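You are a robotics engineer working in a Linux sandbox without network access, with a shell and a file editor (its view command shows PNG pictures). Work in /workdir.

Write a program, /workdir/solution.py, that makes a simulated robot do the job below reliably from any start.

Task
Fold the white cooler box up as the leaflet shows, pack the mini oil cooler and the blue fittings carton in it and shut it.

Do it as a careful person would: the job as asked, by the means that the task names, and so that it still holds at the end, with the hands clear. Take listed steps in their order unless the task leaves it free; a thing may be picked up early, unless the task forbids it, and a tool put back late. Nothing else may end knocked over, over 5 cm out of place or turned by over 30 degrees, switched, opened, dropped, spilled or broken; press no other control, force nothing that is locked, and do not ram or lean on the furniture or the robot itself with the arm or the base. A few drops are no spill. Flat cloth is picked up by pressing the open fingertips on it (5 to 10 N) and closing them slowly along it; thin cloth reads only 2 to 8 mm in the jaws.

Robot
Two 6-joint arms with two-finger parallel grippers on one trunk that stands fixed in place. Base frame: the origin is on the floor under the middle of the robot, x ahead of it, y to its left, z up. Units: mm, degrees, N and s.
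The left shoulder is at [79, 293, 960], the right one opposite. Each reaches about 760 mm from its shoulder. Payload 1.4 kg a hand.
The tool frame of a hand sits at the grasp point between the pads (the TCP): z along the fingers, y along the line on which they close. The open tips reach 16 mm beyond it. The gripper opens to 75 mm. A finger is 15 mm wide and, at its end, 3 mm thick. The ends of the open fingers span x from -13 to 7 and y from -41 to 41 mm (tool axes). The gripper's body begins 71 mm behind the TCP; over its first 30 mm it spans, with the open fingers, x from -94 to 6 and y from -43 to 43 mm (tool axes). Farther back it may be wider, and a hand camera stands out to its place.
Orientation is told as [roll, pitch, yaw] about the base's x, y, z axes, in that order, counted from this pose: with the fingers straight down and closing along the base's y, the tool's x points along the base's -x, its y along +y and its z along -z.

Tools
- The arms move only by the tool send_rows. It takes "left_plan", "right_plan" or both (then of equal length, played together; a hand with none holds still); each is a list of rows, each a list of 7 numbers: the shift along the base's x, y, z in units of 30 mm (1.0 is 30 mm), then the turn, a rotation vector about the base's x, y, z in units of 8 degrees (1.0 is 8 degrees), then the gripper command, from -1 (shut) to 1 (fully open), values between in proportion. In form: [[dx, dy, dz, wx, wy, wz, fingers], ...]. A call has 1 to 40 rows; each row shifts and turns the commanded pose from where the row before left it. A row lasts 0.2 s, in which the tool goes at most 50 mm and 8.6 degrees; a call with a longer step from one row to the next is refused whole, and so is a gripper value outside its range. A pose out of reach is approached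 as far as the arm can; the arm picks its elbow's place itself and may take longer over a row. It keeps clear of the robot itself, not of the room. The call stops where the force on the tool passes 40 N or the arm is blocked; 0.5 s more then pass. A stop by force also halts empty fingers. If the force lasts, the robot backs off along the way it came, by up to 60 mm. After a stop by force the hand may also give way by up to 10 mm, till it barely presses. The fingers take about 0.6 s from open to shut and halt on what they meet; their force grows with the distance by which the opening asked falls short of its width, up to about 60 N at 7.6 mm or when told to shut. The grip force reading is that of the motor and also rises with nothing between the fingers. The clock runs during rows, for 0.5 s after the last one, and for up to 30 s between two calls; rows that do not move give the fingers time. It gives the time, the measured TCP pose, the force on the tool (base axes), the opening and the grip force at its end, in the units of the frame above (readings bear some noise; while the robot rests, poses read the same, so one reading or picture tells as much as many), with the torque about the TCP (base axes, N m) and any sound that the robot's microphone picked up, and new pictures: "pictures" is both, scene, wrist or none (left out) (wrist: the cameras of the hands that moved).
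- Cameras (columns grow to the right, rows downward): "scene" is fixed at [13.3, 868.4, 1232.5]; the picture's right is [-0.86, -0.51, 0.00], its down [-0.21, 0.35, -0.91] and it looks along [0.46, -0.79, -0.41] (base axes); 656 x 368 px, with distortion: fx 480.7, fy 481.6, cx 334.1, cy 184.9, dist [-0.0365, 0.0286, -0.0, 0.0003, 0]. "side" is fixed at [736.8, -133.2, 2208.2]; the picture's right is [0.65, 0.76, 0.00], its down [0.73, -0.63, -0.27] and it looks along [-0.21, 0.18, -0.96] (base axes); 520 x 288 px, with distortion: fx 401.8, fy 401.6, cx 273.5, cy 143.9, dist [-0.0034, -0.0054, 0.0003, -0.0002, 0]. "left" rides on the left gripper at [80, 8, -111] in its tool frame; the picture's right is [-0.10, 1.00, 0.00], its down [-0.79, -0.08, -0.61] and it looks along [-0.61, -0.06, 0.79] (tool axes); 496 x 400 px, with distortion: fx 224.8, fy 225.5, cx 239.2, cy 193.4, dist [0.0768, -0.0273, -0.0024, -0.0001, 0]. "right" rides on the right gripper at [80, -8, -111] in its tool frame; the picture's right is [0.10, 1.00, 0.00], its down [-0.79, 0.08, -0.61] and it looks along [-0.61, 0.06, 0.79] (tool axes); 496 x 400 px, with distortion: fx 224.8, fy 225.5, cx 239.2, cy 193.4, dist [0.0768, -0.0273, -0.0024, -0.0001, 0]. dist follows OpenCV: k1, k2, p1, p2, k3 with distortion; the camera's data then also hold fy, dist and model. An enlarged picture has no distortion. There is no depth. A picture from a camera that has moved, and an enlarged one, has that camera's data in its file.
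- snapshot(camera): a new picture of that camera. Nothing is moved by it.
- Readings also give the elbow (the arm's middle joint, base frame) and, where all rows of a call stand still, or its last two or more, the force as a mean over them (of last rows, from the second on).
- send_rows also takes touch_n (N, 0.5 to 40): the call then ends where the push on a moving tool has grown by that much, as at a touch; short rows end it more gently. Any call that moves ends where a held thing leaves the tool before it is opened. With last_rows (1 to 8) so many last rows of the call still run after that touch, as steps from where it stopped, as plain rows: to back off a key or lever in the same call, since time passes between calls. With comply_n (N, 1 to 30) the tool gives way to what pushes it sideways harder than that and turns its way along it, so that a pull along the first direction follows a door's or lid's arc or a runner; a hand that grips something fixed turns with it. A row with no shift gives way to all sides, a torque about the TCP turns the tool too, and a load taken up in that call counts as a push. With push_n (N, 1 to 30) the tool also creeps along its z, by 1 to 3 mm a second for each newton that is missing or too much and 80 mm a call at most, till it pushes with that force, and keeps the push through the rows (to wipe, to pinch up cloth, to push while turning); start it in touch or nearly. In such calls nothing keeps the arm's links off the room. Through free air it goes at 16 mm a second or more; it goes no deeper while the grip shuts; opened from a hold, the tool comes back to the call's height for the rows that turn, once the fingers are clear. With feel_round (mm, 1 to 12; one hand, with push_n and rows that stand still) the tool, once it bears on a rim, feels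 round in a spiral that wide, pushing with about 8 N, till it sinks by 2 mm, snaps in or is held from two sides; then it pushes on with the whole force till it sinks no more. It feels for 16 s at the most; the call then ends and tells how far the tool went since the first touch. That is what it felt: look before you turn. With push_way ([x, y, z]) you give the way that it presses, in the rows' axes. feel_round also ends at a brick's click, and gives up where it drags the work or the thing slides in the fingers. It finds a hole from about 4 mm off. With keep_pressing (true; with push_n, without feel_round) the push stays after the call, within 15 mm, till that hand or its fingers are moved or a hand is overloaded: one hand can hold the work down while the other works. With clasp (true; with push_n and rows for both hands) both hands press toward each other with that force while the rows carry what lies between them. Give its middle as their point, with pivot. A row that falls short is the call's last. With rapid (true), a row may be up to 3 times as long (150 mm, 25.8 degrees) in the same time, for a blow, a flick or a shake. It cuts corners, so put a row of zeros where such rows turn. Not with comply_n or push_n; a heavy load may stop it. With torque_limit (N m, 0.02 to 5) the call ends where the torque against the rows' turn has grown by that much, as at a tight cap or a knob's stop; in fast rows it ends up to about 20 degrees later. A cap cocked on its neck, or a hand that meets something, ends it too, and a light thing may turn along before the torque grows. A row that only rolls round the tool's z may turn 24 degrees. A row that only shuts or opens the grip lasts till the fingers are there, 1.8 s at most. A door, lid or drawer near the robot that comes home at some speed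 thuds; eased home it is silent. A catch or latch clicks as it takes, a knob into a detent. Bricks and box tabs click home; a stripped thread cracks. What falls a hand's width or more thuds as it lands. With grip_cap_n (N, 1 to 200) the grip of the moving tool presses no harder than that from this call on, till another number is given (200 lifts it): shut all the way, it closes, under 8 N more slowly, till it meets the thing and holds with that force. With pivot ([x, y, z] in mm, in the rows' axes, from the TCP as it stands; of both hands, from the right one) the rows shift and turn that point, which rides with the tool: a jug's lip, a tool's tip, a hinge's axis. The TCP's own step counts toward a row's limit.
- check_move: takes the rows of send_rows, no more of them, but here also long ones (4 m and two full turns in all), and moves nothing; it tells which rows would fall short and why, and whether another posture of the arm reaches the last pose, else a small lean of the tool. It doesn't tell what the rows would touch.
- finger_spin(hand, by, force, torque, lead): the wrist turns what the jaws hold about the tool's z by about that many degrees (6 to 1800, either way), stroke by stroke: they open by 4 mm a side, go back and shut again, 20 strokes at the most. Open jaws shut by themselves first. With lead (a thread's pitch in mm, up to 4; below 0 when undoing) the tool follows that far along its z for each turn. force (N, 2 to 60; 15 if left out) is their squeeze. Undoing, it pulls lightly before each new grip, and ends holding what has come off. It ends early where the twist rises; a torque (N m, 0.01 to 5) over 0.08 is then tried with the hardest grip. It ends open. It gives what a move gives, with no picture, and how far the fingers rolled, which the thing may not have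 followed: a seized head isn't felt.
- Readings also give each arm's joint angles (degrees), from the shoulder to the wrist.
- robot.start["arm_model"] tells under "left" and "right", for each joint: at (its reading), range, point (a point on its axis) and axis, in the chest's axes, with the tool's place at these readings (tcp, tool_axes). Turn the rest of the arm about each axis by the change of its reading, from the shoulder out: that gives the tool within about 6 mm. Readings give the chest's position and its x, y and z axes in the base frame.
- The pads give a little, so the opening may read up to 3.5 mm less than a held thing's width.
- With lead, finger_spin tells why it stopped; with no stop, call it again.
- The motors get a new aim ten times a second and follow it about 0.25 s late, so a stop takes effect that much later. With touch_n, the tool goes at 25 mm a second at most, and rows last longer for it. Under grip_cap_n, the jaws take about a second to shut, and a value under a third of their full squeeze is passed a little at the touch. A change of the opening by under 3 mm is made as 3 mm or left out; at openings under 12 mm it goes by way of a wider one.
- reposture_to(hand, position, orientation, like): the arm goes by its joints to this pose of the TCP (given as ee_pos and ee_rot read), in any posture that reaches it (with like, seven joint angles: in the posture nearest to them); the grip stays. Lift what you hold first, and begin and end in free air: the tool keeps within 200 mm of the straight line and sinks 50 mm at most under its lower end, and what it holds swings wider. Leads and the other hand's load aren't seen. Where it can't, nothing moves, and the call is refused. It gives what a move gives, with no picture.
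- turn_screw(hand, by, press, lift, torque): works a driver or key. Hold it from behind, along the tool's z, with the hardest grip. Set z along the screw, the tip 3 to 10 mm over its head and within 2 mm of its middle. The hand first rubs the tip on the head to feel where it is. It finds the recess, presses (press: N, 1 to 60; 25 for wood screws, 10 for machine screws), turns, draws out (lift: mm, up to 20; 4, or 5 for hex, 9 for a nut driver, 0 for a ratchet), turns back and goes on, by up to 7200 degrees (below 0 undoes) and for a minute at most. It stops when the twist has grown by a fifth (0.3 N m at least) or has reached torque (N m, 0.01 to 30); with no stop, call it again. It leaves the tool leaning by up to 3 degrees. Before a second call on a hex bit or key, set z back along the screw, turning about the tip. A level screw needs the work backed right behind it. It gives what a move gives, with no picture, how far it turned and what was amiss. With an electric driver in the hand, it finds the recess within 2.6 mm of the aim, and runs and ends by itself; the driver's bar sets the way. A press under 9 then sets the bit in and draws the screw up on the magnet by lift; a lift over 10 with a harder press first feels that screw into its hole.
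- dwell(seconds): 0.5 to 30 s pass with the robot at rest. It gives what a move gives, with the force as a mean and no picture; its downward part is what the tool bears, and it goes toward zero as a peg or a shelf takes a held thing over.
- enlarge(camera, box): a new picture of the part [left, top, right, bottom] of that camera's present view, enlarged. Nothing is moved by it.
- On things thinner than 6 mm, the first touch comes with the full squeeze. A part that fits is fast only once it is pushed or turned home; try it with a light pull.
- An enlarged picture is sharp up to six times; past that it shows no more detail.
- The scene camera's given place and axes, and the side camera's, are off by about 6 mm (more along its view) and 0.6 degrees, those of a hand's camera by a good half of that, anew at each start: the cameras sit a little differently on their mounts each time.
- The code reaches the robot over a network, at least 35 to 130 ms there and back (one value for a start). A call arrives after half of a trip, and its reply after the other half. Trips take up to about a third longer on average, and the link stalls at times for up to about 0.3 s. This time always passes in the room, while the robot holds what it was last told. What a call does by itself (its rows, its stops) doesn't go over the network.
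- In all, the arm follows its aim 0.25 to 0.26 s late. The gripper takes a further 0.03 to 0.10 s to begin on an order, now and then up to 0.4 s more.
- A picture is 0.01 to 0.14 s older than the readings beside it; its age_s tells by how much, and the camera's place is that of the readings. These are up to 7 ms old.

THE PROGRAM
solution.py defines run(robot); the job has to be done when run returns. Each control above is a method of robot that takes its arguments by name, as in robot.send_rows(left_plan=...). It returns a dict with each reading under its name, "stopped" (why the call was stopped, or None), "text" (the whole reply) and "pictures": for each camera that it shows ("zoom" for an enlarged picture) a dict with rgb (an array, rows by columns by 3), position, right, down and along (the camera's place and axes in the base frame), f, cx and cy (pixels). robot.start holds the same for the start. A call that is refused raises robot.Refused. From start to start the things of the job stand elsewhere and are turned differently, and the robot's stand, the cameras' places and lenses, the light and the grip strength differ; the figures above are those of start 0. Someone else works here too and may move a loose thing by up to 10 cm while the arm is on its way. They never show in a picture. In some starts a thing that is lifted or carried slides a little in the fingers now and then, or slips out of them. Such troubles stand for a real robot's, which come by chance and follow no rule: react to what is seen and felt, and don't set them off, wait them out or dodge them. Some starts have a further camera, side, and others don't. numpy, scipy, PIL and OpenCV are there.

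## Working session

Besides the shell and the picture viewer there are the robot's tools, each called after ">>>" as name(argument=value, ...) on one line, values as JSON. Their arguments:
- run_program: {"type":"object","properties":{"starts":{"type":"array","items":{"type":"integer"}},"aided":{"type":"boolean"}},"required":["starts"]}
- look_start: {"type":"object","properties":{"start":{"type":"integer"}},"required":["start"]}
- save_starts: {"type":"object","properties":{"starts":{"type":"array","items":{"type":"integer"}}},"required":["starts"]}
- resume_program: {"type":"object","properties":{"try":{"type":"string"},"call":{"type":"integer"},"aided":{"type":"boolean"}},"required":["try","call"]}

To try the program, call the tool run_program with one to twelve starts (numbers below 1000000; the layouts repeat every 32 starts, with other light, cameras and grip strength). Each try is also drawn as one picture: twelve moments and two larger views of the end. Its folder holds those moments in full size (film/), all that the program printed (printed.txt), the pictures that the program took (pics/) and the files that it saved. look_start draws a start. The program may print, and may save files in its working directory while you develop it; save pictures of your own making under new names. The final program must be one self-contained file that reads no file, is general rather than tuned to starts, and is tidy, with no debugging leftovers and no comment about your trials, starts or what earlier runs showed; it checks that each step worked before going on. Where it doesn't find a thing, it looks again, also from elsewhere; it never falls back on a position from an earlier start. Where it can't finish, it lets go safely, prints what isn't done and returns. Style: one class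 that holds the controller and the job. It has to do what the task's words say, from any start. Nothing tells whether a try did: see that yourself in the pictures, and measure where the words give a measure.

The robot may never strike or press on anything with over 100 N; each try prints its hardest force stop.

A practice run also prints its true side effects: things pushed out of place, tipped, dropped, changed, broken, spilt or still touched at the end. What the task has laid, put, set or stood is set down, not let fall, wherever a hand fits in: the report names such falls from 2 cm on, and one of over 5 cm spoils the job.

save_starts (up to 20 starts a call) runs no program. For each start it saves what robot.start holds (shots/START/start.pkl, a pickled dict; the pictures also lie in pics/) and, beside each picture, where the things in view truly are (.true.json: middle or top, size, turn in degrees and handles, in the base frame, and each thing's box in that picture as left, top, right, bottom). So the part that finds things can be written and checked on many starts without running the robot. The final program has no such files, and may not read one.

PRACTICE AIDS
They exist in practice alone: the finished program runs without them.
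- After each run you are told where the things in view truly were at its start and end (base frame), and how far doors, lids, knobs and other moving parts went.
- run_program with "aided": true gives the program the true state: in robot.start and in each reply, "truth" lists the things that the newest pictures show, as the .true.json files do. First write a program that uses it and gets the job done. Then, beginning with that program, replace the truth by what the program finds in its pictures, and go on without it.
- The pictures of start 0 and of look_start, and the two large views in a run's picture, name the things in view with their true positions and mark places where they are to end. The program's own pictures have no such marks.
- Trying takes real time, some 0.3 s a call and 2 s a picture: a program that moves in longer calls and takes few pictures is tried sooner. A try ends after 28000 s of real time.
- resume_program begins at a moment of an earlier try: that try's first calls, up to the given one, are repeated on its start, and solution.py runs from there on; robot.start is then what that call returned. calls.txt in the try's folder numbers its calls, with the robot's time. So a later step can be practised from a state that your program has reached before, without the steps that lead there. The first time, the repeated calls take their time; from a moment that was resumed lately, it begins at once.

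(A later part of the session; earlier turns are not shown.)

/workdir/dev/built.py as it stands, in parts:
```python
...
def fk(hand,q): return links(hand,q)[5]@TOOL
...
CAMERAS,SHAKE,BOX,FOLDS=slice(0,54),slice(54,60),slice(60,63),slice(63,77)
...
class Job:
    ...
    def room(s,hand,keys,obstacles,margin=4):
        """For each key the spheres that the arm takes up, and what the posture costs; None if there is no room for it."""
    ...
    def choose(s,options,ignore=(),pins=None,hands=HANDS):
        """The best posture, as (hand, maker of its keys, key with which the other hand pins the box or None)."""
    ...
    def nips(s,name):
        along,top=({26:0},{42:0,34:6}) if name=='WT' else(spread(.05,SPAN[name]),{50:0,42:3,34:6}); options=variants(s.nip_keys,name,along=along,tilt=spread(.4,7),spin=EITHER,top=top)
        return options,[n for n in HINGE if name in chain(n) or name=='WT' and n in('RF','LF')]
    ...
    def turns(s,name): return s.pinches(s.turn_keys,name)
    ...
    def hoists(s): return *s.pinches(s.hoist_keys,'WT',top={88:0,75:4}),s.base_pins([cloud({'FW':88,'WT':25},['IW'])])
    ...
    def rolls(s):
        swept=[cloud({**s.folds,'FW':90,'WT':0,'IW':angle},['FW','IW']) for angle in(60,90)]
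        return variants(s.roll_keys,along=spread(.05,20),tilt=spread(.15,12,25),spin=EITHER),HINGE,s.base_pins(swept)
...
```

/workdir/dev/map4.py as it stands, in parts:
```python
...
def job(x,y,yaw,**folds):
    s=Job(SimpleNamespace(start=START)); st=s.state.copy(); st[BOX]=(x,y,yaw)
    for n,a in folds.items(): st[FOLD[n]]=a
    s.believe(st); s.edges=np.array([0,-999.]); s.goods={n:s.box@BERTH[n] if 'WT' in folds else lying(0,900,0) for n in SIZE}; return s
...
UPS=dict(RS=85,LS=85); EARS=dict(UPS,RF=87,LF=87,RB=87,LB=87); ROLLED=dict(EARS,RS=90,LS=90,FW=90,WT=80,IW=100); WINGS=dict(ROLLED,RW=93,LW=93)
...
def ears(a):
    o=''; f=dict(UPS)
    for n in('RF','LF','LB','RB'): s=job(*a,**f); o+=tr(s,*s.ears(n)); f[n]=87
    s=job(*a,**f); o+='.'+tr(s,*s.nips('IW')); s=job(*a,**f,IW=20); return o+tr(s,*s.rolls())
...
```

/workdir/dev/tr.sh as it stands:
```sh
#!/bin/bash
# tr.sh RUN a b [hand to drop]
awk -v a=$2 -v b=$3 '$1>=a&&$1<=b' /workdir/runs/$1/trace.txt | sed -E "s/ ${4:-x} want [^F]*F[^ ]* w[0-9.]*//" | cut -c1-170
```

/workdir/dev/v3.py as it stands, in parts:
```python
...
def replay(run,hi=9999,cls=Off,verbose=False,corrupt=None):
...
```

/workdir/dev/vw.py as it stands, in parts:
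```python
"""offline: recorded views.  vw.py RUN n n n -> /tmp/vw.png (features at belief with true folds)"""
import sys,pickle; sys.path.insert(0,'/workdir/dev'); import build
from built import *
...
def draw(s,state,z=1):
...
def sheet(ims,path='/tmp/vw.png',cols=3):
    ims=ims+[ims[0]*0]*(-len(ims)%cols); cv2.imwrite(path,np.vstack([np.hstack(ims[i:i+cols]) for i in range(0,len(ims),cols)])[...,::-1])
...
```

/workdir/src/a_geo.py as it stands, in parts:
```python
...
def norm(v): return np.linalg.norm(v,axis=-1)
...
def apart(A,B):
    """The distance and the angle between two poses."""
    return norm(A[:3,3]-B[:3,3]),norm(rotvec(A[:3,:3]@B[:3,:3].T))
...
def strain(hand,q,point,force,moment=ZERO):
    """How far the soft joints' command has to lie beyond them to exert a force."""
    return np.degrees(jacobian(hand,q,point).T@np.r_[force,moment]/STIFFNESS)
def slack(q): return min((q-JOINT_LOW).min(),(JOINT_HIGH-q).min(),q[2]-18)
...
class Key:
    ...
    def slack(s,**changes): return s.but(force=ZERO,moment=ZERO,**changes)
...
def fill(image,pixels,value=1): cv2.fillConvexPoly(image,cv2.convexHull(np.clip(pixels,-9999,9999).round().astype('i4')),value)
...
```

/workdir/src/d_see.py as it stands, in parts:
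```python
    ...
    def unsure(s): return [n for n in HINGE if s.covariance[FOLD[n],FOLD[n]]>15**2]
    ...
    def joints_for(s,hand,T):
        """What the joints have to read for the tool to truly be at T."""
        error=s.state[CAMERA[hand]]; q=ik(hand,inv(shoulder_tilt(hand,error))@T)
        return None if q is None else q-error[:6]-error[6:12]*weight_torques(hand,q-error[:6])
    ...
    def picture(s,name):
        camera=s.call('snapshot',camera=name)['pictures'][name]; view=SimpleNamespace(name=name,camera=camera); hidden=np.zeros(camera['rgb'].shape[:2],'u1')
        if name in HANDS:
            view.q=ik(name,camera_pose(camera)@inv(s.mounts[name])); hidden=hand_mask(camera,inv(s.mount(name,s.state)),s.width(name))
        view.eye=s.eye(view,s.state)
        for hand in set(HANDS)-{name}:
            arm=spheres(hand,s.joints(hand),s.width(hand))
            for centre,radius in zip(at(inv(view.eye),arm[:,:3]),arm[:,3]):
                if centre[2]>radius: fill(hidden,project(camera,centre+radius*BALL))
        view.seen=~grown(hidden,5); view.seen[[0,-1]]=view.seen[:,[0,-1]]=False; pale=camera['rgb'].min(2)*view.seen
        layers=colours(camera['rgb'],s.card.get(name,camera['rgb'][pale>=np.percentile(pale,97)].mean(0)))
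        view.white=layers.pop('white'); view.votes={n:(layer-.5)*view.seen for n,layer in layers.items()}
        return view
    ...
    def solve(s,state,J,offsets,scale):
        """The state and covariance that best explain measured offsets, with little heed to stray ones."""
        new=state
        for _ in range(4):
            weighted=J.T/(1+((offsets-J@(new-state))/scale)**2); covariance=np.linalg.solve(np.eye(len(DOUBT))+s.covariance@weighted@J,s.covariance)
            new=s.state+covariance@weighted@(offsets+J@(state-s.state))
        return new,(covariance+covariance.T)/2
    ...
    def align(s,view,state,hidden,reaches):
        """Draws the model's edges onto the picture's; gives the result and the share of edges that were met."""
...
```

```bash
cd /workdir && cat > /tmp/a.py <<'E'
import sys; sys.path.insert(0,'/workdir/dev')
import v3
from vw import *
ims=[]
class D(Off):
    def fit(s,view,*search):
        if s.rec['n'] in(93,107):
            st=s.state.copy(); ims.append(draw(s,st))
            for reach in (12,7,4,2.5):
                st,c,m=s.align(s.view,st,s.unsure(),(reach,)); d=st-s.state; print(s.rec['n'],st[BOX],m,d@np.linalg.solve(s.covariance,d))
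            ims.append(draw(s,st)); st,c,m=s.align(s.view,s.state,s.unsure(),(7,4,2.5,2.5)); print('from 7',m); ims.append(draw(s,st))
        return super().fit(view,*search)
v3.replay('072_start1',107,D); sheet(ims)
E
OMP_NUM_THREADS=1 python3 /tmp/a.py
```

```text
93 [438.    6.4 -47.3] 0 0.0
93 [438.    6.4 -47.3] 0 0.0
93 [438.    6.4 -47.3] 0 0.0
93 [438.    6.4 -47.3] 0 0.0
from 7 0
107 [374.2  47.9 -50.9] 0.07936507936507936 44.43565464263101
107 [373.9  47.8 -51. ] 0.11023622047244094 44.72570252917733
107 [374.3  49.7 -51.2] 0.11627906976744186 2.0222735437261266
107 [374.3  50.2 -51.2] 0.09448818897637795 0.15999481192013607
from 7 0.08064516129032258
072_start1 found 32/34 chi med 5 90% 16 max 2009 shake 90% 1.7 max 2.7 met 0.946 jump 1.04 folds 0.11 box 13.0
```

View /tmp/vw.png

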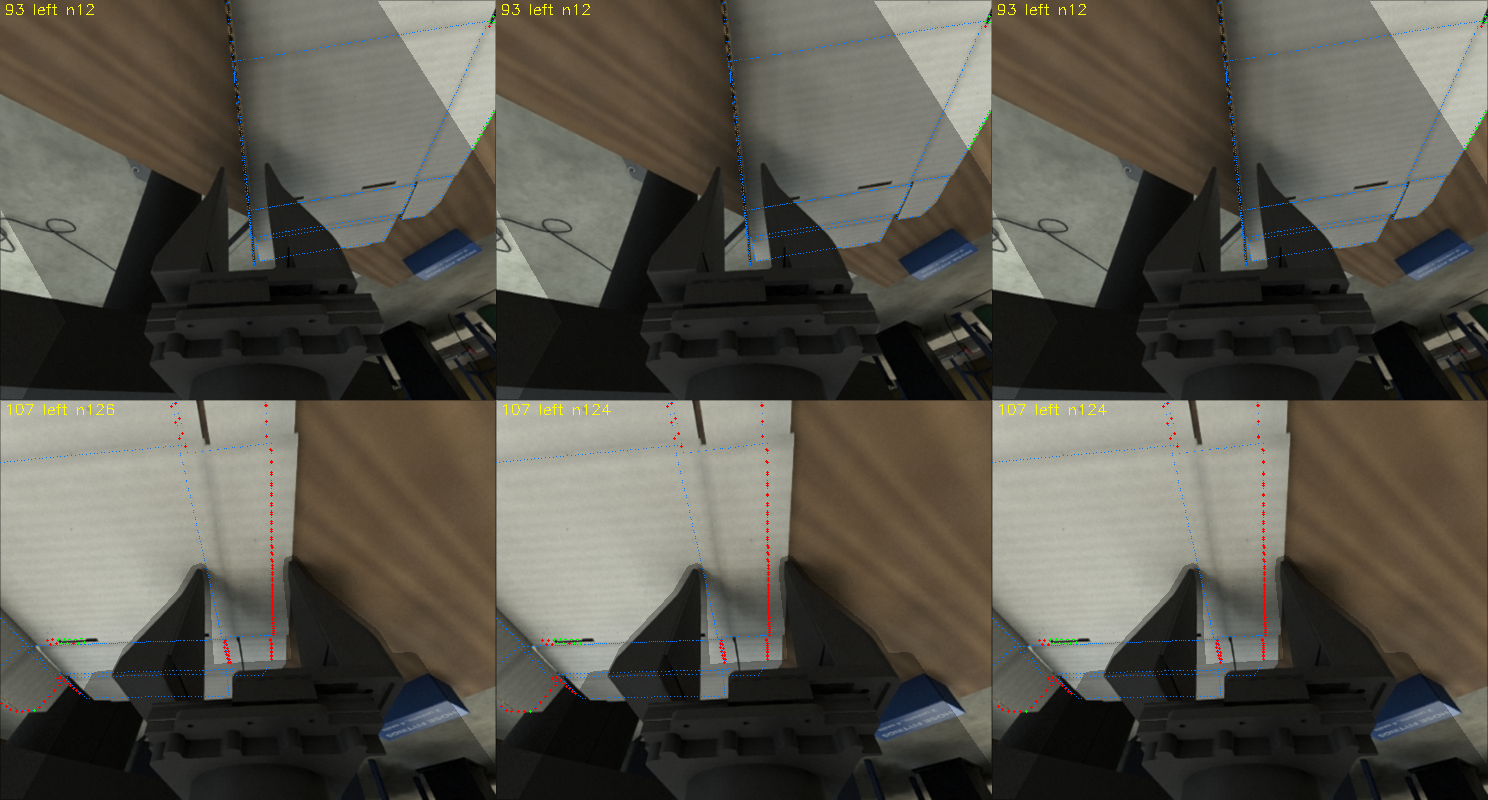

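```bash
cd /workdir && python3 - <<'E'
import sys; sys.path.insert(0,'dev'); from ed import *
sub('src/d_see.py',("if centre[2]>radius: fill(","if centre[2]>max(radius,.5*norm(centre)-radius): fill("))
E
cat dev/dry2.py | cut -c1-260; cat dev/map4.py | head -22 | cut -c1-220
```

```text
"""kinematic dry run of the whole job with nominal outcomes: dry2.py layout..."""
import sys,pickle,time,json,glob; sys.path.insert(0,'/workdir/dev'); import build
from built import *
from multiprocessing import Pool
np.set_printoptions(precision=0,suppress=True,linewidth=200)
ENV={0:(202,-209,(739,344),(671,-68),510),1:(299,-330,(792,322),(664,-52),416),2:(242,-196,(777,338),(677,-68),532),3:(233,-302,(758,322),(796,-93),429),4:(202,-299,(774,166),(774,-268),429),5:(246,-302,(646,285),(742,-131),416),
 6:(210,-200,(735,300),(765,-130),530),7:(200,-200,(720,300),(755,-115),530),8:(230,-355,(755,200),(740,-235),380),9:(245,-195,(755,325),(745,-100),535),10:(245,-350,(815,130),(800,-300),380),11:(255,-245,(775,245),(790,-170),480),
 12:(250,-300,(795,210),(820,-220),425),13:(205,-345,(780,160),(690,-255),375),14:(195,-290,(725,180),(750,-270),425),15:(205,-245,(775,250),(750,-180),480),16:(255,-165,(765,380),(735,-40),570),17:(245,-215,(750,315),(735,-115),520),18:(255,-255,(740,230),(81
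class Fake:
    class Refused(Exception): pass
    def __init__(s,n): s.start=pickle.load(open(f'/workdir/shots/{n}/start.pkl','rb')); s.T={h:tool_pose(s.start,h) for h in HANDS}; s.w={h:75. for h in HANDS}; s.t=0; s.n=0; s.out=[]
    def reply(s):
        r={'stopped':None}; s.n+=1
        for h,T in s.T.items(): r[h+'_ee_pos']=T[:3,3]; r[h+'_ee_rot']=Rotation.from_matrix(T[:3,:3]@DOWN).as_euler('xyz',degrees=True); r[h+'_width']=s.w[h]
        return r
    def send_rows(s,**k):
        H=[h for h in HANDS if h+'_plan' in k]; n=len(k[H[0]+'_plan']); assert 1<=n<=40; worst={}
        for i in range(n):
            for h in H:
                r=np.array(k[h+'_plan'][i]); assert norm(r[:3])*30<=50 and norm(r[3:6])*8<=8.6
                s.T[h]=TF(rot(r[3:6]*8)@s.T[h][:3,:3],s.T[h][:3,3]+30*r[:3]); s.w[h]=max((r[6]+1)*37.5,s.job.key[h].width)
                q=ik(h,s.T[h]); m=-99 if q is None else min((q-JOINT_LOW).min(),(JOINT_HIGH-q).min())
                if m<0: worst[h]=round(m)
            if not worst:
                S=[spheres(h,ik(h,s.T[h]),s.w[h]) for h in HANDS]; s.gap=min(s.gap,gap(*S)); s.plat=min(s.plat,off_platform(np.vstack(S)))
                for h in H:
                    if not s.job.key[h].force.any(): s.furn=min(s.furn,clearance(s.T[h],s.w[h],s.job.furniture))
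        if worst: s.out.append('LIMIT%s'%worst)
        s.t+=n*.2+.6; return s.reply()
    def dwell(s,seconds): s.t+=seconds; return s.reply()
class Dry(Job):
    def look(s,*hands,search=None): s.covariance=np.diag(DOUBT*0+.01); s.robot.t+=.5*len(hands); s.pics+=len(hands); return [SimpleNamespace(found=True) for h in hands]
    def spot(s,*a): return True
    def settle(s,*a): s.robot.t+=.8
    def trim(s,*a): pass
    def miss(s,h): return ZERO
    def true_pose(s,h): return s.key[h].T if h in s.key else tool_pose(s.last,h)
    def survey(s):
        for _ in s.lookouts(): pass
        n=s.n; T={}; s.pics=12
        for f in glob.glob(f'/workdir/shots/{n}/pics/*.true.json'):
            for t in json.load(open(f))['things']: T[t['name']]=t
        g=lambda k:(*T[k]['centre'][:2],T[k]['yaw']); st=s.state.copy(); st[BOX]=g('white cooler box'); s.believe(st); s.goods={k:lying(*g(k),TABLE) for k in SIZE}
        near,right,a,b,shirt=ENV[n]; s.edges=np.array([near,right]); a,b=np.array([(*a,TABLE),(*b,TABLE)])
        leaf=footprint(np.array([a,b,a+(200,0,0),b+(200,0,0)])); s.blocked=leaf|footprint(np.array([(x,y,0) for x in(near+30,near+400) for y in(shirt,900)]))
        low=CHART[s.blocked&grown(~s.blocked,2)][::3]; s.furniture=np.vstack([low+UP*15,low+UP*42,*(np.linspace(a,b,28)+(.45*z,0,z) for z in range(60,200,25))])
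    def choose(s,options,*a,**k):
        name=options[0][1].func.__name__[:-5]; arg=[x for x in options[0][1].args if isinstance(x,str)]
        try: r=super().choose(options,*a,**k)
        except NoRoom:
            if name!='shift' or s.folds['FW']>80: s.robot.out.append('NOROOM-'+name+str(arg))
            raise
        c=[c for c,m in options if m is r[1]][0]; s.robot.out.append('%s%s:%s%d'%(name,''.join(x[:2] for x in arg),r[0][0].upper(),c)); return r
    def slide(s,goal):
        try: super().slide(goal); s.robot.out.append('slide')
        except NoRoom: s.robot.out.append('NOROOM-slide'); raise
    def route(s,places):
        r=super().route(places); s.robot.out.append('>%s%s%s'%(r[1],'+via'*(len(r[2])-1),' HIT%d'%(s.swept(*r[2])&s.blocked).sum() if(s.swept(*r[2])&s.blocked).any() else'')); return r
    def roll(s): super().roll(); s.clicks=2
    def picture(s,h): return None
    def decide(s,views,outcomes): s.expect(**outcomes[-1])
    def review(s):
        R=s.robot
        if min(R.gap,R.plat,R.furn)<0: R.out.append('[gap%d plat%d furn%d]'%(R.gap,R.plat,R.furn))
        R.gap=R.plat=R.furn=99; super().review()
def one(n):
    R=Fake(n); R.gap=R.plat=R.furn=99; s=R.job=Dry(R); s.n=n; s.furniture=np.array([[2000,0,0.]]); t=time.time()
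    try: s.work()
    except(Unfinished,Trouble) as e: R.out.append('UNFINISHED %r'%e)
    return '%d: %s | %d calls %d pics sim %d cpu %d'%(n,' '.join(k for k,_ in itertools.groupby(R.out))[:1100],R.n,s.pics,R.t,time.time()-t)
if __name__=='__main__':
    with Pool(2) as p:
        for o in p.imap(one,map(int,sys.argv[1:])): print(o,flush=True)
import sys,pickle,time; sys.path.insert(0,'/workdir/dev'); import build
from built import *
from multiprocessing import Pool
START=pickle.load(open('/workdir/shots/10/start.pkl','rb'))
def job(x,y,yaw,**folds):
    s=Job(SimpleNamespace(start=START)); st=s.state.copy(); st[BOX]=(x,y,yaw)
    for n,a in folds.items(): st[FOLD[n]]=a
    s.believe(st); s.edges=np.array([0,-999.]); s.goods={n:s.box@BERTH[n] if 'WT' in folds else lying(0,900,0) for n in SIZE}; return s
import os
def tr(s,*a,**k):
    if not os.environ.get('PINS'): a=a[:2]
    try: h,m,p=s.choose(*a,**k)
    except Trouble: return '-'
    c=[c for c,mm in a[0] if mm is m][0]+s.room(h,m(),[])[1]
    return h[0].upper() if c<9 else h[0] if c<25 else '2'
UPS=dict(RS=85,LS=85); EARS=dict(UPS,RF=87,LF=87,RB=87,LB=87); ROLLED=dict(EARS,RS=90,LS=90,FW=90,WT=80,IW=100); WINGS=dict(ROLLED,RW=93,LW=93)
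def sides(a):
    o=''
    for n in('RS','LS'): s=job(*a); o+=tr(s,*s.nips(n)); s=job(*a,**{n:20}); o+=tr(s,*s.turns(n))
    return o
def ears(a):
    o=''; f=dict(UPS)
```

```bash
cd /workdir && cat > dev/map6.py <<'E'
from map4 import *
def best(s,name):
    try: h,m,_=s.choose(*s.nips(name))
    except Trouble: return '   --   '
    K=m(); g=max(apart(fk(h,q+strain(h,q,k.contact,k.force)),fk(h,q))[0] for k in K if k.firm for q in[s.joints_for(h,k.T)]); sl=min(slack(s.joints_for(h,k.T)) for k in K)
    return '%s%d/%3d/%-2d'%(h[0].upper() if m.keywords['tilt']==0 else h[0],m.keywords['top']//10,g,min(sl,99))
def turn(s,name):
    try: O=s.turns(name); h,m,_=s.choose(*O)
    except Trouble: return '--'
    return h[0]+str(min(9,int([c for c,mm in O[0] if mm is m][0]/2)))
def side(a,n): r=best(job(*a),n); return r+(turn(job(*a,**{n:20}),n) if '--' not in r else'  ')
def RS(a): return side(a,'RS')
def LS(a): return side(a,'LS')
def WT(a): return best(job(*a,**EARS),'WT')
def WINGS(a): return ' '.join(best(job(*a,**ROLLED),n) for n in('RW','LW','TK'))+'|'
if __name__=='__main__':
    f=eval(sys.argv[1]); X,Y,W=map(eval,sys.argv[2:5])
    with Pool(2) as p:
        for w in W:
            R=p.map(f,[(x,y,w) for x in X for y in Y]); print(sys.argv[1],'yaw',w,'Y',list(Y))
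            for i,x in enumerate(X): print('  ',x,' '.join(R[i*len(Y):(i+1)*len(Y)]))
E
cd dev; export OMP_NUM_THREADS=1; time python3 map6.py WT "(340,360,380,400)" "range(-20,81,20)" "(-5,5,15)"; python3 map6.py RS "(350,375,400)" "range(-40,241,40)" "(-105,-85,-65,-50,-35)"
```

```text
WT yaw -5 Y [-20, 0, 20, 40, 60, 80]
   340 R4/103/14 R4/105/10 R4/107/6  R3/ 92/14 R3/ 94/10 l3/109/23
   360 R4/102/12 r4/ 99/14 r4/101/10 R3/ 92/12 r3/ 89/13 l3/110/19
   380 r4/ 96/16 r4/ 99/12 r4/101/8  r3/ 87/16 r3/ 89/11 r3/ 92/6 
   400 r4/ 97/14 r4/ 99/10 r3/ 85/17 r3/ 88/13 r3/ 91/8     --   
WT yaw 5 Y [-20, 0, 20, 40, 60, 80]
   340 R4/ 96/19 R4/ 99/15 r4/ 95/18 r4/ 97/13 r4/100/9  r3/ 86/16
   360 R4/ 96/17 R4/ 99/13 r4/ 95/17 r4/ 98/12 r3/ 84/19 r3/ 87/14
   380 R4/ 97/15 r4/ 93/19 r4/ 96/15 r4/ 99/10 r3/ 86/17 r3/ 89/12
   400 r4/ 91/22 r4/ 94/17 r4/ 97/12 r3/ 85/19 r3/ 88/14 r3/ 91/8 
WT yaw 15 Y [-20, 0, 20, 40, 60, 80]
   340 R4/ 90/25 R4/ 93/21 R4/ 95/16 r4/ 92/21 r4/ 95/16 r4/ 98/11
   360 R4/ 91/24 R4/ 93/19 R4/ 96/15 r4/ 93/20 r4/ 96/15 r4/ 99/9 
   380 R4/ 92/22 R4/ 95/17 r4/ 92/24 r4/ 95/18 r4/ 98/13 r3/ 88/18
   400 R4/ 94/20 R4/ 97/15 r4/ 94/22 r4/ 97/16 r4/101/10 r3/ 91/15
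RS yaw -105 Y [-40, 0, 40, 80, 120, 160, 200, 240]
   350 R3/ 92/17r4 R3/ 95/10-- L5/110/34-- L5/106/33l5 L5/ 96/38l5 L5/ 88/38l2 L5/ 84/38l1 L5/ 83/38l1
   375 R3/ 92/13r4 r3/ 91/12-- l5/108/21-- L5/109/29l6 L5/100/35l3 L5/ 93/38l2 L5/ 88/38l2 L5/ 87/38l1
   400 r3/ 87/16r4 R3/ 96/7 -- l5/111/16-- L5/103/34l4 L5/104/31l3 L5/ 97/36l2 L5/ 93/38l2 L5/ 91/38l1
RS yaw -85 Y [-40, 0, 40, 80, 120, 160, 200, 240]
   350 R4/ 98/14r2 R3/ 88/16r3 r3/ 87/15r4 r3/ 90/11-- l5/109/26-- L5/103/38l5 L5/ 93/40l5 L5/ 85/38l3
   375 R4/ 97/17r2 R3/ 90/12r3 r3/ 85/19r3 r3/ 91/9 -- l5/107/29-- L5/107/35l6 L5/ 97/38l4 L5/ 90/38l3
   400 r4/ 95/18r2 R3/ 88/16r3 r3/ 87/16r3 r3/ 93/5 r4 l5/111/25-- L5/105/38l6 L5/103/35l4 L5/ 96/38l3
RS yaw -65 Y [-40, 0, 40, 80, 120, 160, 200, 240]
   350 R5/101/20r1 R5/101/17r1 r5/102/18r2 r4/ 96/17r2 r3/ 90/16r3    --      l5/107/32-- L5/103/41--
   375 R5/104/19r1 R5/103/16r1 r5/103/17r2 r4/ 99/15r3 r3/ 94/13r3    --      l5/110/34-- L5/109/38l6
   400 R5/108/16r1 r5/110/19r1 r5/106/16r2 r3/ 91/23r3    --         --      l3/111/30-- L5/111/39--
RS yaw -50 Y [-40, 0, 40, 80, 120, 160, 200, 240]
   350 R5/100/35r2 R5/106/28r1 R5/102/26r1 r5/105/29r1 r4/103/24r2 r3/102/16r3    --      l3/111/34--
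   375 R5/105/31r2 R5/111/26r2 R5/105/25r2 r5/109/29r2 r4/108/22r2    --         --         --     
   400 R5/111/25r2 R5/104/32r2 R5/110/24r2 R4/108/16r2 r3/105/25r2    --         --         --     
RS yaw -35 Y [-40, 0, 40, 80, 120, 160, 200, 240]
   350 R5/106/30r3 R5/111/25r3 R5/105/30r3 R5/111/24r3 R3/105/15r3    --         --         --     
   375 R5/102/34r3 R5/105/30r3 R5/110/25r3 R4/111/18r3    --         --         --         --     
   400 R5/109/29r5 R4/108/25r4 R3/107/18r3    --         --         --         --         --     
real	0m6.907s
user	0m10.892s
sys	0m0.168s
```

```bash
cd /workdir/dev; export OMP_NUM_THREADS=1; python3 map6.py LS "(360,380,400,430)" "range(-40,241,40)" "(-100,-85,-65,-46)"; python3 map6.py WINGS "(520,540)" "(0,35,70,110)" "(50,55)"; cat > map7.py <<'E'
from map4 import *
def co(s,*a):
    try: h,m,p=s.choose(*a)
    except Trouble: return '--'
    return h[0]+str(min(9,int(([c for c,mm in a[0] if mm is m][0]+s.room(h,m(),[])[1])/2)))
def front(a):
    o=''; f=dict(UPS)
    for n in('RF','LF','LB','RB'): s=job(*a,**f); o+=co(s,*s.ears(n)); f[n]=87
    s=job(*a,**EARS); o+=' '+co(s,*s.nips('WT')); s=job(*a,**EARS,WT=20); o+=co(s,*s.hoists()); s=job(*a,**EARS,FW=38,WT=20); return o+co(s,*s.rolls())+'|'
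if __name__=='__main__':
    f=eval(sys.argv[1]); X,Y,W=map(eval,sys.argv[2:5])
    with Pool(2) as p:
        for w in W:
            R=p.map(f,[(x,y,w) for x in X for y in Y]); print(sys.argv[1],'yaw',w,'Y',list(Y))
            for i,x in enumerate(X): print('  ',x,' '.join(R[i*len(Y):(i+1)*len(Y)]))
E
time python3 map7.py front "(345,365,385)" "(-10,15,40,65)" "(2,8,14)"
```

```text
LS yaw -100 Y [-40, 0, 40, 80, 120, 160, 200, 240]
   360 l3/ 87/17l3 l4/ 96/16l2 L4/ 96/16l2 L5/103/15l1 L5/ 97/25l0 L5/ 92/34l0 L5/ 87/39l1 L5/ 84/38l1
   380 l3/ 83/22l3 l4/ 93/21l2 l5/100/19l2 L5/101/20l1 L5/ 99/23l1 L5/ 94/32l0 L5/ 90/39l1 L5/ 87/38l1
   400 l3/ 85/20l3 l4/ 94/19l2 l5/101/18l2 L5/101/18l1 L5/101/20l1 L5/ 96/30l1 L5/ 93/39l1 L5/ 91/38l2
   430 l3/ 89/16l3 l4/ 96/16l3 l5/103/16l2 l5/105/19l1 L5/105/16l1 L5/101/26l1 L5/ 98/36l1 L5/ 97/37l2
LS yaw -85 Y [-40, 0, 40, 80, 120, 160, 200, 240]
   360 L3/ 95/8 -- L3/ 91/16l4 L3/ 88/18l3 L4/ 99/15l2 L5/107/13l1 L5/101/21l1 L5/ 95/28l0 L5/ 90/37l0
   380 l3/ 90/12-- l3/ 87/16l3 L3/ 89/16l3 L4/ 99/13l2 l5/101/18l2 L5/102/18l1 L5/ 96/26l0 L5/ 91/34l0
   400 l3/ 91/9 -- l3/ 86/18l3 L3/ 90/12l3 L4/ 99/16l2 l5/102/16l2 L5/103/15l1 L5/ 98/23l0 L5/ 94/31l0
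   430 l3/ 93/4 -- l3/ 88/14l3 l3/ 87/17l3 l4/ 93/20l3 l5/102/17l2 L5/102/17l1 L5/101/18l1 L5/ 98/27l1
LS yaw -65 Y [-40, 0, 40, 80, 120, 160, 200, 240]
   360 R5/110/27r4 R5/110/29-- L3/ 95/14-- L3/ 93/19l4 L4/106/14l3 L4/102/20l3 L5/111/15l0 L5/105/21l0
   380 R5/101/34r4 R4/110/27-- L3/ 95/11-- L3/ 93/17l6 L4/106/11l4 L4/102/17l1 L5/111/12l1 L5/105/18l1
   400 R5/104/31r3 R3/107/23r5 L3/ 96/7 -- L3/ 93/13l4 L3/ 90/19l3 L4/102/14l2 L4/ 98/19l2 L5/106/14l1
   430 R5/109/27r3 R3/110/17r5 L3/ 97/6 -- l3/ 89/14-- L3/ 91/14l4 L3/ 88/19l3 L4/ 99/14l2 l5/102/17l2
LS yaw -46 Y [-40, 0, 40, 80, 120, 160, 200, 240]
   360 R5/101/34-- R5/109/27-- r5/108/17-- L3/ 97/18-- L3/ 97/22-- L3/ 95/25-- L4/110/19-- L4/106/23--
   380 R5/105/30r3 R5/100/35r4 R5/108/27r5 L3/ 91/17-- L4/104/11-- L3/ 95/22-- L4/109/16l3 L4/105/19l3
   400 R5/108/24r3 R5/103/33r4 R5/111/24r4 L3/ 91/14-- L3/ 96/16-- L3/ 94/19-- L4/109/12l4 L4/105/16l3
   430 R5/103/25r1 R5/109/26r2 R4/109/19r3 L3/ 91/9 r3 L3/ 90/15-- L3/ 95/14-- L3/ 92/18l6 L4/106/10l2
WINGS yaw 50 Y [0, 35, 70, 110]
   520 L5/ 96/38 L5/ 95/33 L3/ 94/15| L5/ 94/38 L5/ 95/30 L3/ 91/17| L5/ 95/39 L5/ 97/27 L4/107/13| L5/ 98/40 L5/101/23 L3/ 95/23|
   540 L5/101/34 L5/ 98/28 L3/ 93/12| L5/100/36 L5/ 98/26 L3/ 91/15| L5/100/37 L5/ 99/23 L3/ 97/16| L5/104/37 L5/103/19 L3/ 95/19|
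WINGS yaw 55 Y [0, 35, 70, 110]
   520 L5/ 93/38 L5/ 93/38 L3/ 96/15| L5/ 91/38 L5/ 91/39 L3/ 95/18| L5/ 89/38 L5/ 91/36 L4/109/11| L5/ 90/39 L5/ 95/31 L4/105/11|
   540 L5/ 97/37 L5/ 96/38 L3/ 96/11| L5/ 95/38 L5/ 94/35 L3/ 94/15| L5/ 94/38 L5/ 94/31 L3/ 92/18| L5/ 95/39 L5/ 97/27 L3/ 97/19|
Still running in the background as job /tmp/bash_jobs.1000/e6d8e8805ea8 (pid 10734).
```

```bash
cd /workdir; dev/tr.sh 072_start4 283 330 l; echo; dev/tr.sh 072_start0 318 338 l; cat /tmp/bash_jobs.1000/e6d8e8805ea8/stdout | tail -12
```

```text
284 t468 r want 20,-137,44 at 20,-137,43 F-0,-1,-2 w36.8 |  B358,60,3 t0
285 t469 r want 20,-116,57 at 18,-116,56 F1,0,3 w36.8 | FW45 B358,60,3 t0
286 t470 r want 20,-60,70 at 17,-63,66 F3,2,-1 w36.8 | FW91 LF91 WT15 IW11 RF92 B358,60,3 t0
287 t472 r want 20,-51,63 at 17,-56,62 F1,5,-5 w36.8 | FW92 LF108 WT27 IW18 RF105 B358,60,3 t0
288 t473 r want 20,-49,54 at 17,-55,58 F2,2,-8 w31.1 | LF109 WT34 IW21 B358,60,3 t0
289 t475 r want 20,-48,45 at 17,-52,52 F1,2,-10 w31.1 | LF107 WT55 RF104 B358,60,3 t0
290 t476 r want 20,-48,36 at 17,-52,50 F1,1,-14 w31.1 | WT57 IW23 B358,60,3 t0
291 t478 r want 20,-47,24 at 17,-51,49 F2,3,-19 w30.8 | WT59 IW24 B358,60,3 t0
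292 t479 r want 20,-61,22 at 18,-50,49 F1,3,-11 w0.0 | LS86 FW91 LF99 WT71 IW14 RS86 RF99 B358,60,3 t0
293 t481 |  B358,60,3 t0
294 t483 r want 20,-61,55 at 18,-62,58 F-2,-2,-0 w13.6 | LS84 FW59 LF88 WT40 IW11 RS84 RF88 B355,89,3 t0
295 t484 r want 20,-61,110 at 19,-60,109 F-2,-2,1 w13.6 | FW52 WT38 B355,91,3 t0
296 t487 r want -49,-229,239 at -51,-229,240 F-2,-1,-1 w74.5 |  B355,91,3 t0
301 t498 r want -20,-114,121 at -19,-113,121 F-1,1,-2 w36.4 |  B355,91,3 t0
304 t500 |  B355,91,3 t0
305 t501 |  B355,91,3 t0
306 t502 |  B355,91,3 t0
307 t504 |  B355,91,3 t0
308 t505 r want -20,-113,67 at -20,-114,66 F0,-1,1 w36.4 |  B355,91,3 t0
309 t506 r want -20,-113,67 at -19,-113,67 F1,1,-0 w36.4 |  B355,91,3 t0
311 t507 r want -20,-113,67 at -20,-112,67 F-0,0,0 w36.4 |  B355,91,3 t0
312 t508 r want -20,-89,66 at -21,-89,65 F1,1,-2 w36.4 | FW61 B355,91,3 t0
313 t510 r want -20,-50,62 at -22,-53,59 F2,3,-3 w36.4 | FW91 LF96 WT50 IW12 RF96 B355,91,3 t0
314 t511 r want -20,-51,63 at -22,-52,58 F-1,2,-2 w36.4 | WT53 IW14 B355,91,3 t0
315 t512 r want -20,-49,54 at -22,-53,52 F1,1,-6 w31.1 | FW90 WT65 IW16 B355,91,3 t0
316 t514 r want -20,-48,45 at -23,-52,46 F1,-0,-9 w31.1 | LS87 FW91 WT75 IW20 RS87 B355,91,3 t0
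317 t515 r want -20,-48,36 at -22,-54,36 F-0,-1,-9 w30.8 | LS91 LF93 WT98 IW25 RS91 RF93 B355,91,3 t0
318 t517 r want -20,-47,24 at -26,-47,17 F0,-1,-5 w30.8 | IW46 B355,91,3 t0
319 t518 r want -20,-61,22 at -24,-54,17 F-0,4,0 w19.9 | FW89 LF90 WT97 IW62 RF90 B355,91,3 t0
320 t523 r want -20,-61,22 at -24,-58,18 F0,3,1 w8.8 | LS88 FW90 WT70 IW110 RS88 B355,91,3 t0
321 t524 r want -20,-62,21 at -25,-59,17 F2,7,-5 w9.4 | WT74 IW106 B355,91,3 t0
322 t526 r want -20,-63,20 at -25,-60,15 F1,7,-4 w11.9 | WT80 IW101 B355,91,3 t0
323 t527 r want -20,-62,21 at -24,-59,17 F-0,2,-0 w9.4 |  B355,91,3 t0
324 t530 r want -20,-62,76 at -21,-61,74 F0,-1,1 w31.8 | FW90 IW100 B355,91,3 t0
325 t532 r want -20,-62,107 at -21,-61,105 F-1,1,0 w31.8 |  B355,91,3 t0
326 t534 r want -50,-262,239 at -50,-262,239 F-2,-1,0 w74.9 |  B355,91,3 t0

318 t521 |  B346,60,9 t0
319 t522 r want 20,-136,44 at 20,-136,46 F1,0,-1 w37.4 |  B346,60,9 t0
321 t524 r want 20,-136,44 at 20,-136,45 F-1,-0,-1 w37.4 |  B346,60,9 t0
322 t525 r want 20,-116,58 at 20,-113,55 F0,1,1 w37.2 | FW46 B346,60,9 t0
323 t526 r want 20,-59,70 at 20,-59,70 F3,2,0 w37.2 | LF91 FW90 WT18 IW10 RF91 B346,60,9 t0
324 t528 r want 20,-50,63 at 19,-51,64 F1,4,-3 w37.4 | LF98 FW91 WT31 IW18 RF97 B346,60,9 t0
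325 t529 r want 20,-49,54 at 19,-50,58 F3,2,-7 w30.7 | WT38 IW20 B346,60,9 t0
326 t531 r want 20,-48,45 at 19,-48,50 F1,-1,-8 w30.7 | WT58 IW22 RF98 B346,60,9 t0
327 t532 r want 20,-48,36 at 19,-51,34 F1,0,-8 w30.7 | LS90 LF91 FW89 WT98 IW25 RS90 RF91 B346,60,9 t0
328 t534 r want 20,-47,24 at 17,-45,19 F0,0,-7 w30.7 | IW46 B346,60,9 t0
329 t535 r want 20,-61,22 at 17,-52,18 F2,3,-2 w18.9 | LF90 WT97 IW62 RF90 B346,60,9 t0
330 t538 r want 20,-61,22 at 18,-55,20 F1,4,-1 w9.2 | LS88 FW90 WT70 IW108 RS88 B346,60,9 t0
331 t539 r want 20,-62,21 at 18,-56,18 F3,6,-6 w9.0 | WT72 B346,61,9 t0
332 t541 r want 20,-63,20 at 18,-57,17 F4,7,-4 w11.3 | WT79 IW101 B347,61,9 t0
333 t542 r want 20,-62,21 at 19,-56,19 F-2,2,-1 w9.0 | WT78 IW103 B347,61,9 t0
334 t545 r want 20,-62,76 at 21,-61,75 F-2,-0,1 w31.9 | FW90 IW102 B347,61,9 t0
335 t547 r want 20,-62,109 at 20,-60,109 F0,0,0 w31.9 |  B347,60,10 t0
336 t552 r want -60,-218,239 at -58,-218,240 F-1,-1,-1 w75.0 |  B347,60,10 t0
   430 R5/109/27r3 R3/110/17r5 L3/ 97/6 -- l3/ 89/14-- L3/ 91/14l4 L3/ 88/19l3 L4/ 99/14l2 l5/102/17l2
LS yaw -46 Y [-40, 0, 40, 80, 120, 160, 200, 240]
   360 R5/101/34-- R5/109/27-- r5/108/17-- L3/ 97/18-- L3/ 97/22-- L3/ 95/25-- L4/110/19-- L4/106/23--
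   380 R5/105/30r3 R5/100/35r4 R5/108/27r5 L3/ 91/17-- L4/104/11-- L3/ 95/22-- L4/109/16l3 L4/105/19l3
   400 R5/108/24r3 R5/103/33r4 R5/111/24r4 L3/ 91/14-- L3/ 96/16-- L3/ 94/19-- L4/109/12l4 L4/105/16l3
   430 R5/103/25r1 R5/109/26r2 R4/109/19r3 L3/ 91/9 r3 L3/ 90/15-- L3/ 95/14-- L3/ 92/18l6 L4/106/10l2
WINGS yaw 50 Y [0, 35, 70, 110]
   520 L5/ 96/38 L5/ 95/33 L3/ 94/15| L5/ 94/38 L5/ 95/30 L3/ 91/17| L5/ 95/39 L5/ 97/27 L4/107/13| L5/ 98/40 L5/101/23 L3/ 95/23|
   540 L5/101/34 L5/ 98/28 L3/ 93/12| L5/100/36 L5/ 98/26 L3/ 91/15| L5/100/37 L5/ 99/23 L3/ 97/16| L5/104/37 L5/103/19 L3/ 95/19|
WINGS yaw 55 Y [0, 35, 70, 110]
   520 L5/ 93/38 L5/ 93/38 L3/ 96/15| L5/ 91/38 L5/ 91/39 L3/ 95/18| L5/ 89/38 L5/ 91/36 L4/109/11| L5/ 90/39 L5/ 95/31 L4/105/11|
   540 L5/ 97/37 L5/ 96/38 L3/ 96/11| L5/ 95/38 L5/ 94/35 L3/ 94/15| L5/ 94/38 L5/ 94/31 L3/ 92/18| L5/ 95/39 L5/ 97/27 L3/ 97/19|
```

```bash
cd /workdir; dev/tr.sh 072_start3 28 37 r; grep -h STOPTEXT runs/072_start3/trace.txt | head -1 | cut -c1-600; dev/tr.sh 072_start0 44 52 r;  cat /tmp/bash_jobs.1000/e6d8e8805ea8/stdout | tail -12 | grep -A4 front; pgrep -fa map7 | head
```

```text
28 t40 l want -85,-0,13 at -86,-2,13 F1,0,-1 w58.5 |  B375,126,-84 t0
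29 t41 l want -85,-0,13 at -85,-2,13 F1,2,-0 w58.5 |  B375,126,-84 t0
30 t42 l want -85,-0,13 at -86,2,14 F-1,2,0 w58.5 |  B375,126,-84 t0
32 t43 l want -85,0,13 at -85,1,14 F-0,2,0 w58.5 |  B375,126,-84 t0
33 t45 l want -85,0,1 at -87,1,-0 F-1,-1,-20 w57.9 |  B375,126,-84 t0
34 STOPTEXT time: 48.4 | left_ee_pos: [359.5, 222.3, 772.5] | left_ee_rot: [43.0, 0.3, 5.6] | left_wrist_force: [-0.7, -0.5, 0.2] | left_moment: [0.06, 0.02, -0.06] | lef
34 t48 l want -85,0,2 at -90,-3,4 F-0,1,-0 w37.5 | LS20 B375,124,-84 t0
35 t50 l want -93,-1,49 at -85,1,38 F1,0,1 w49.5 |  B376,121,-84 t0
36 t51 l want -93,-1,68 at -86,0,58 F-0,-1,0 w49.5 |  B376,121,-84 t0
34 STOPTEXT time: 48.4 | left_ee_pos: [359.5, 222.3, 772.5] | left_ee_rot: [43.0, 0.3, 5.6] | left_wrist_force: [-0.7, -0.5, 0.2] | left_moment: [0.06, 0.02, -0.06] | left_width: 37.5 | left_grip_force: 0.0 | left_joint angles: [27.7, 54.4, 0.0, 87.0, 65.9, 124.6, 41.8] | left_elbow: [267.9, 191.0, 1113.9] | right_ee_pos: [365.1, -325.3, 916.5] | right_ee_rot: [1.2, 2.2, -3.0] | right_wrist_force: [0.4, 0.4, -0.8] | right_moment: [0.0, -0.03, -0.01] | ri
44 t61 l want -85,-0,13 at -85,1,14 F-1,-1,0 w57.5 |  B394,209,-75 t0
45 t63 l want -85,0,1 at -88,1,1 F-2,-0,-22 w57.3 |  B394,209,-75 t0
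46 t67 l want -85,0,2 at -81,3,-6 F7,1,-19 w31.5 | LS19 B394,209,-75 t0
48 t73 l want -85,-0,36 at -85,3,38 F-0,-2,1 w65.1 |  B394,209,-75 t0
49 t74 l want -85,-0,68 at -86,1,68 F-0,-1,0 w65.1 |  B394,209,-75 t0
50 t76 l want 13,-84,239 at 14,-82,239 F0,0,2 w75.0 |  B394,209,-75 t0
front yaw 2 Y [-10, 15, 40, 65]
   345 r0r2l3l0 r1r2--| r0r2l3l0 r2r2--| r0r3l2l0 r3r2--| r2r4l2l0 r4r2--|
   365 r0r2r2l0 r1r2--| r1r2l2l0 r2r2--| r1r3l2l0 r4r2--| r1r3l3l0 r5r2--|
   385 r1r2l2l1 r1r2--| r1r2l2l0 r3r2--| r1r2l2l0 r4r2--| r2r3l3l0 r5r3--|
front yaw 8 Y [-10, 15, 40, 65]
   345 r0r2r1l0 r0r2--| r0r2r2l0 r1r2--| r1r2r2l0 r2r2--| r1r2l3l0 r4r2--|
   365 r0r2r1l0 r0r2--| r1r2r1l0 r1r2--| r1r2r2l0 r2r2--| r2r2l2l0 r4r2--|
   385 r1r2r0l0 r1r2--| r2r2r1l0 r1r2--| r3r2l3l0 r3r2--| r9r2l2l0 r5r3--|
front yaw 14 Y [-10, 15, 40, 65]
   345 r0r2r0l2 r0r2--| r1r2r0l1 r0r2--| r1r2r1l0 r1r2--| r2r2r1l0 r2r2--|
   365 r1r1r0l1 r0r2--| r2r2r0l1 r1r2--| r2r2r0l0 r1r2--| r4r2r3l0 r3r2--|
   385 r3r1r0l1 r0r2--| r3r2r0l0 r1r2--| r4r2r0l0 r2r2--| r9r2r3l0 r3r2--|
```

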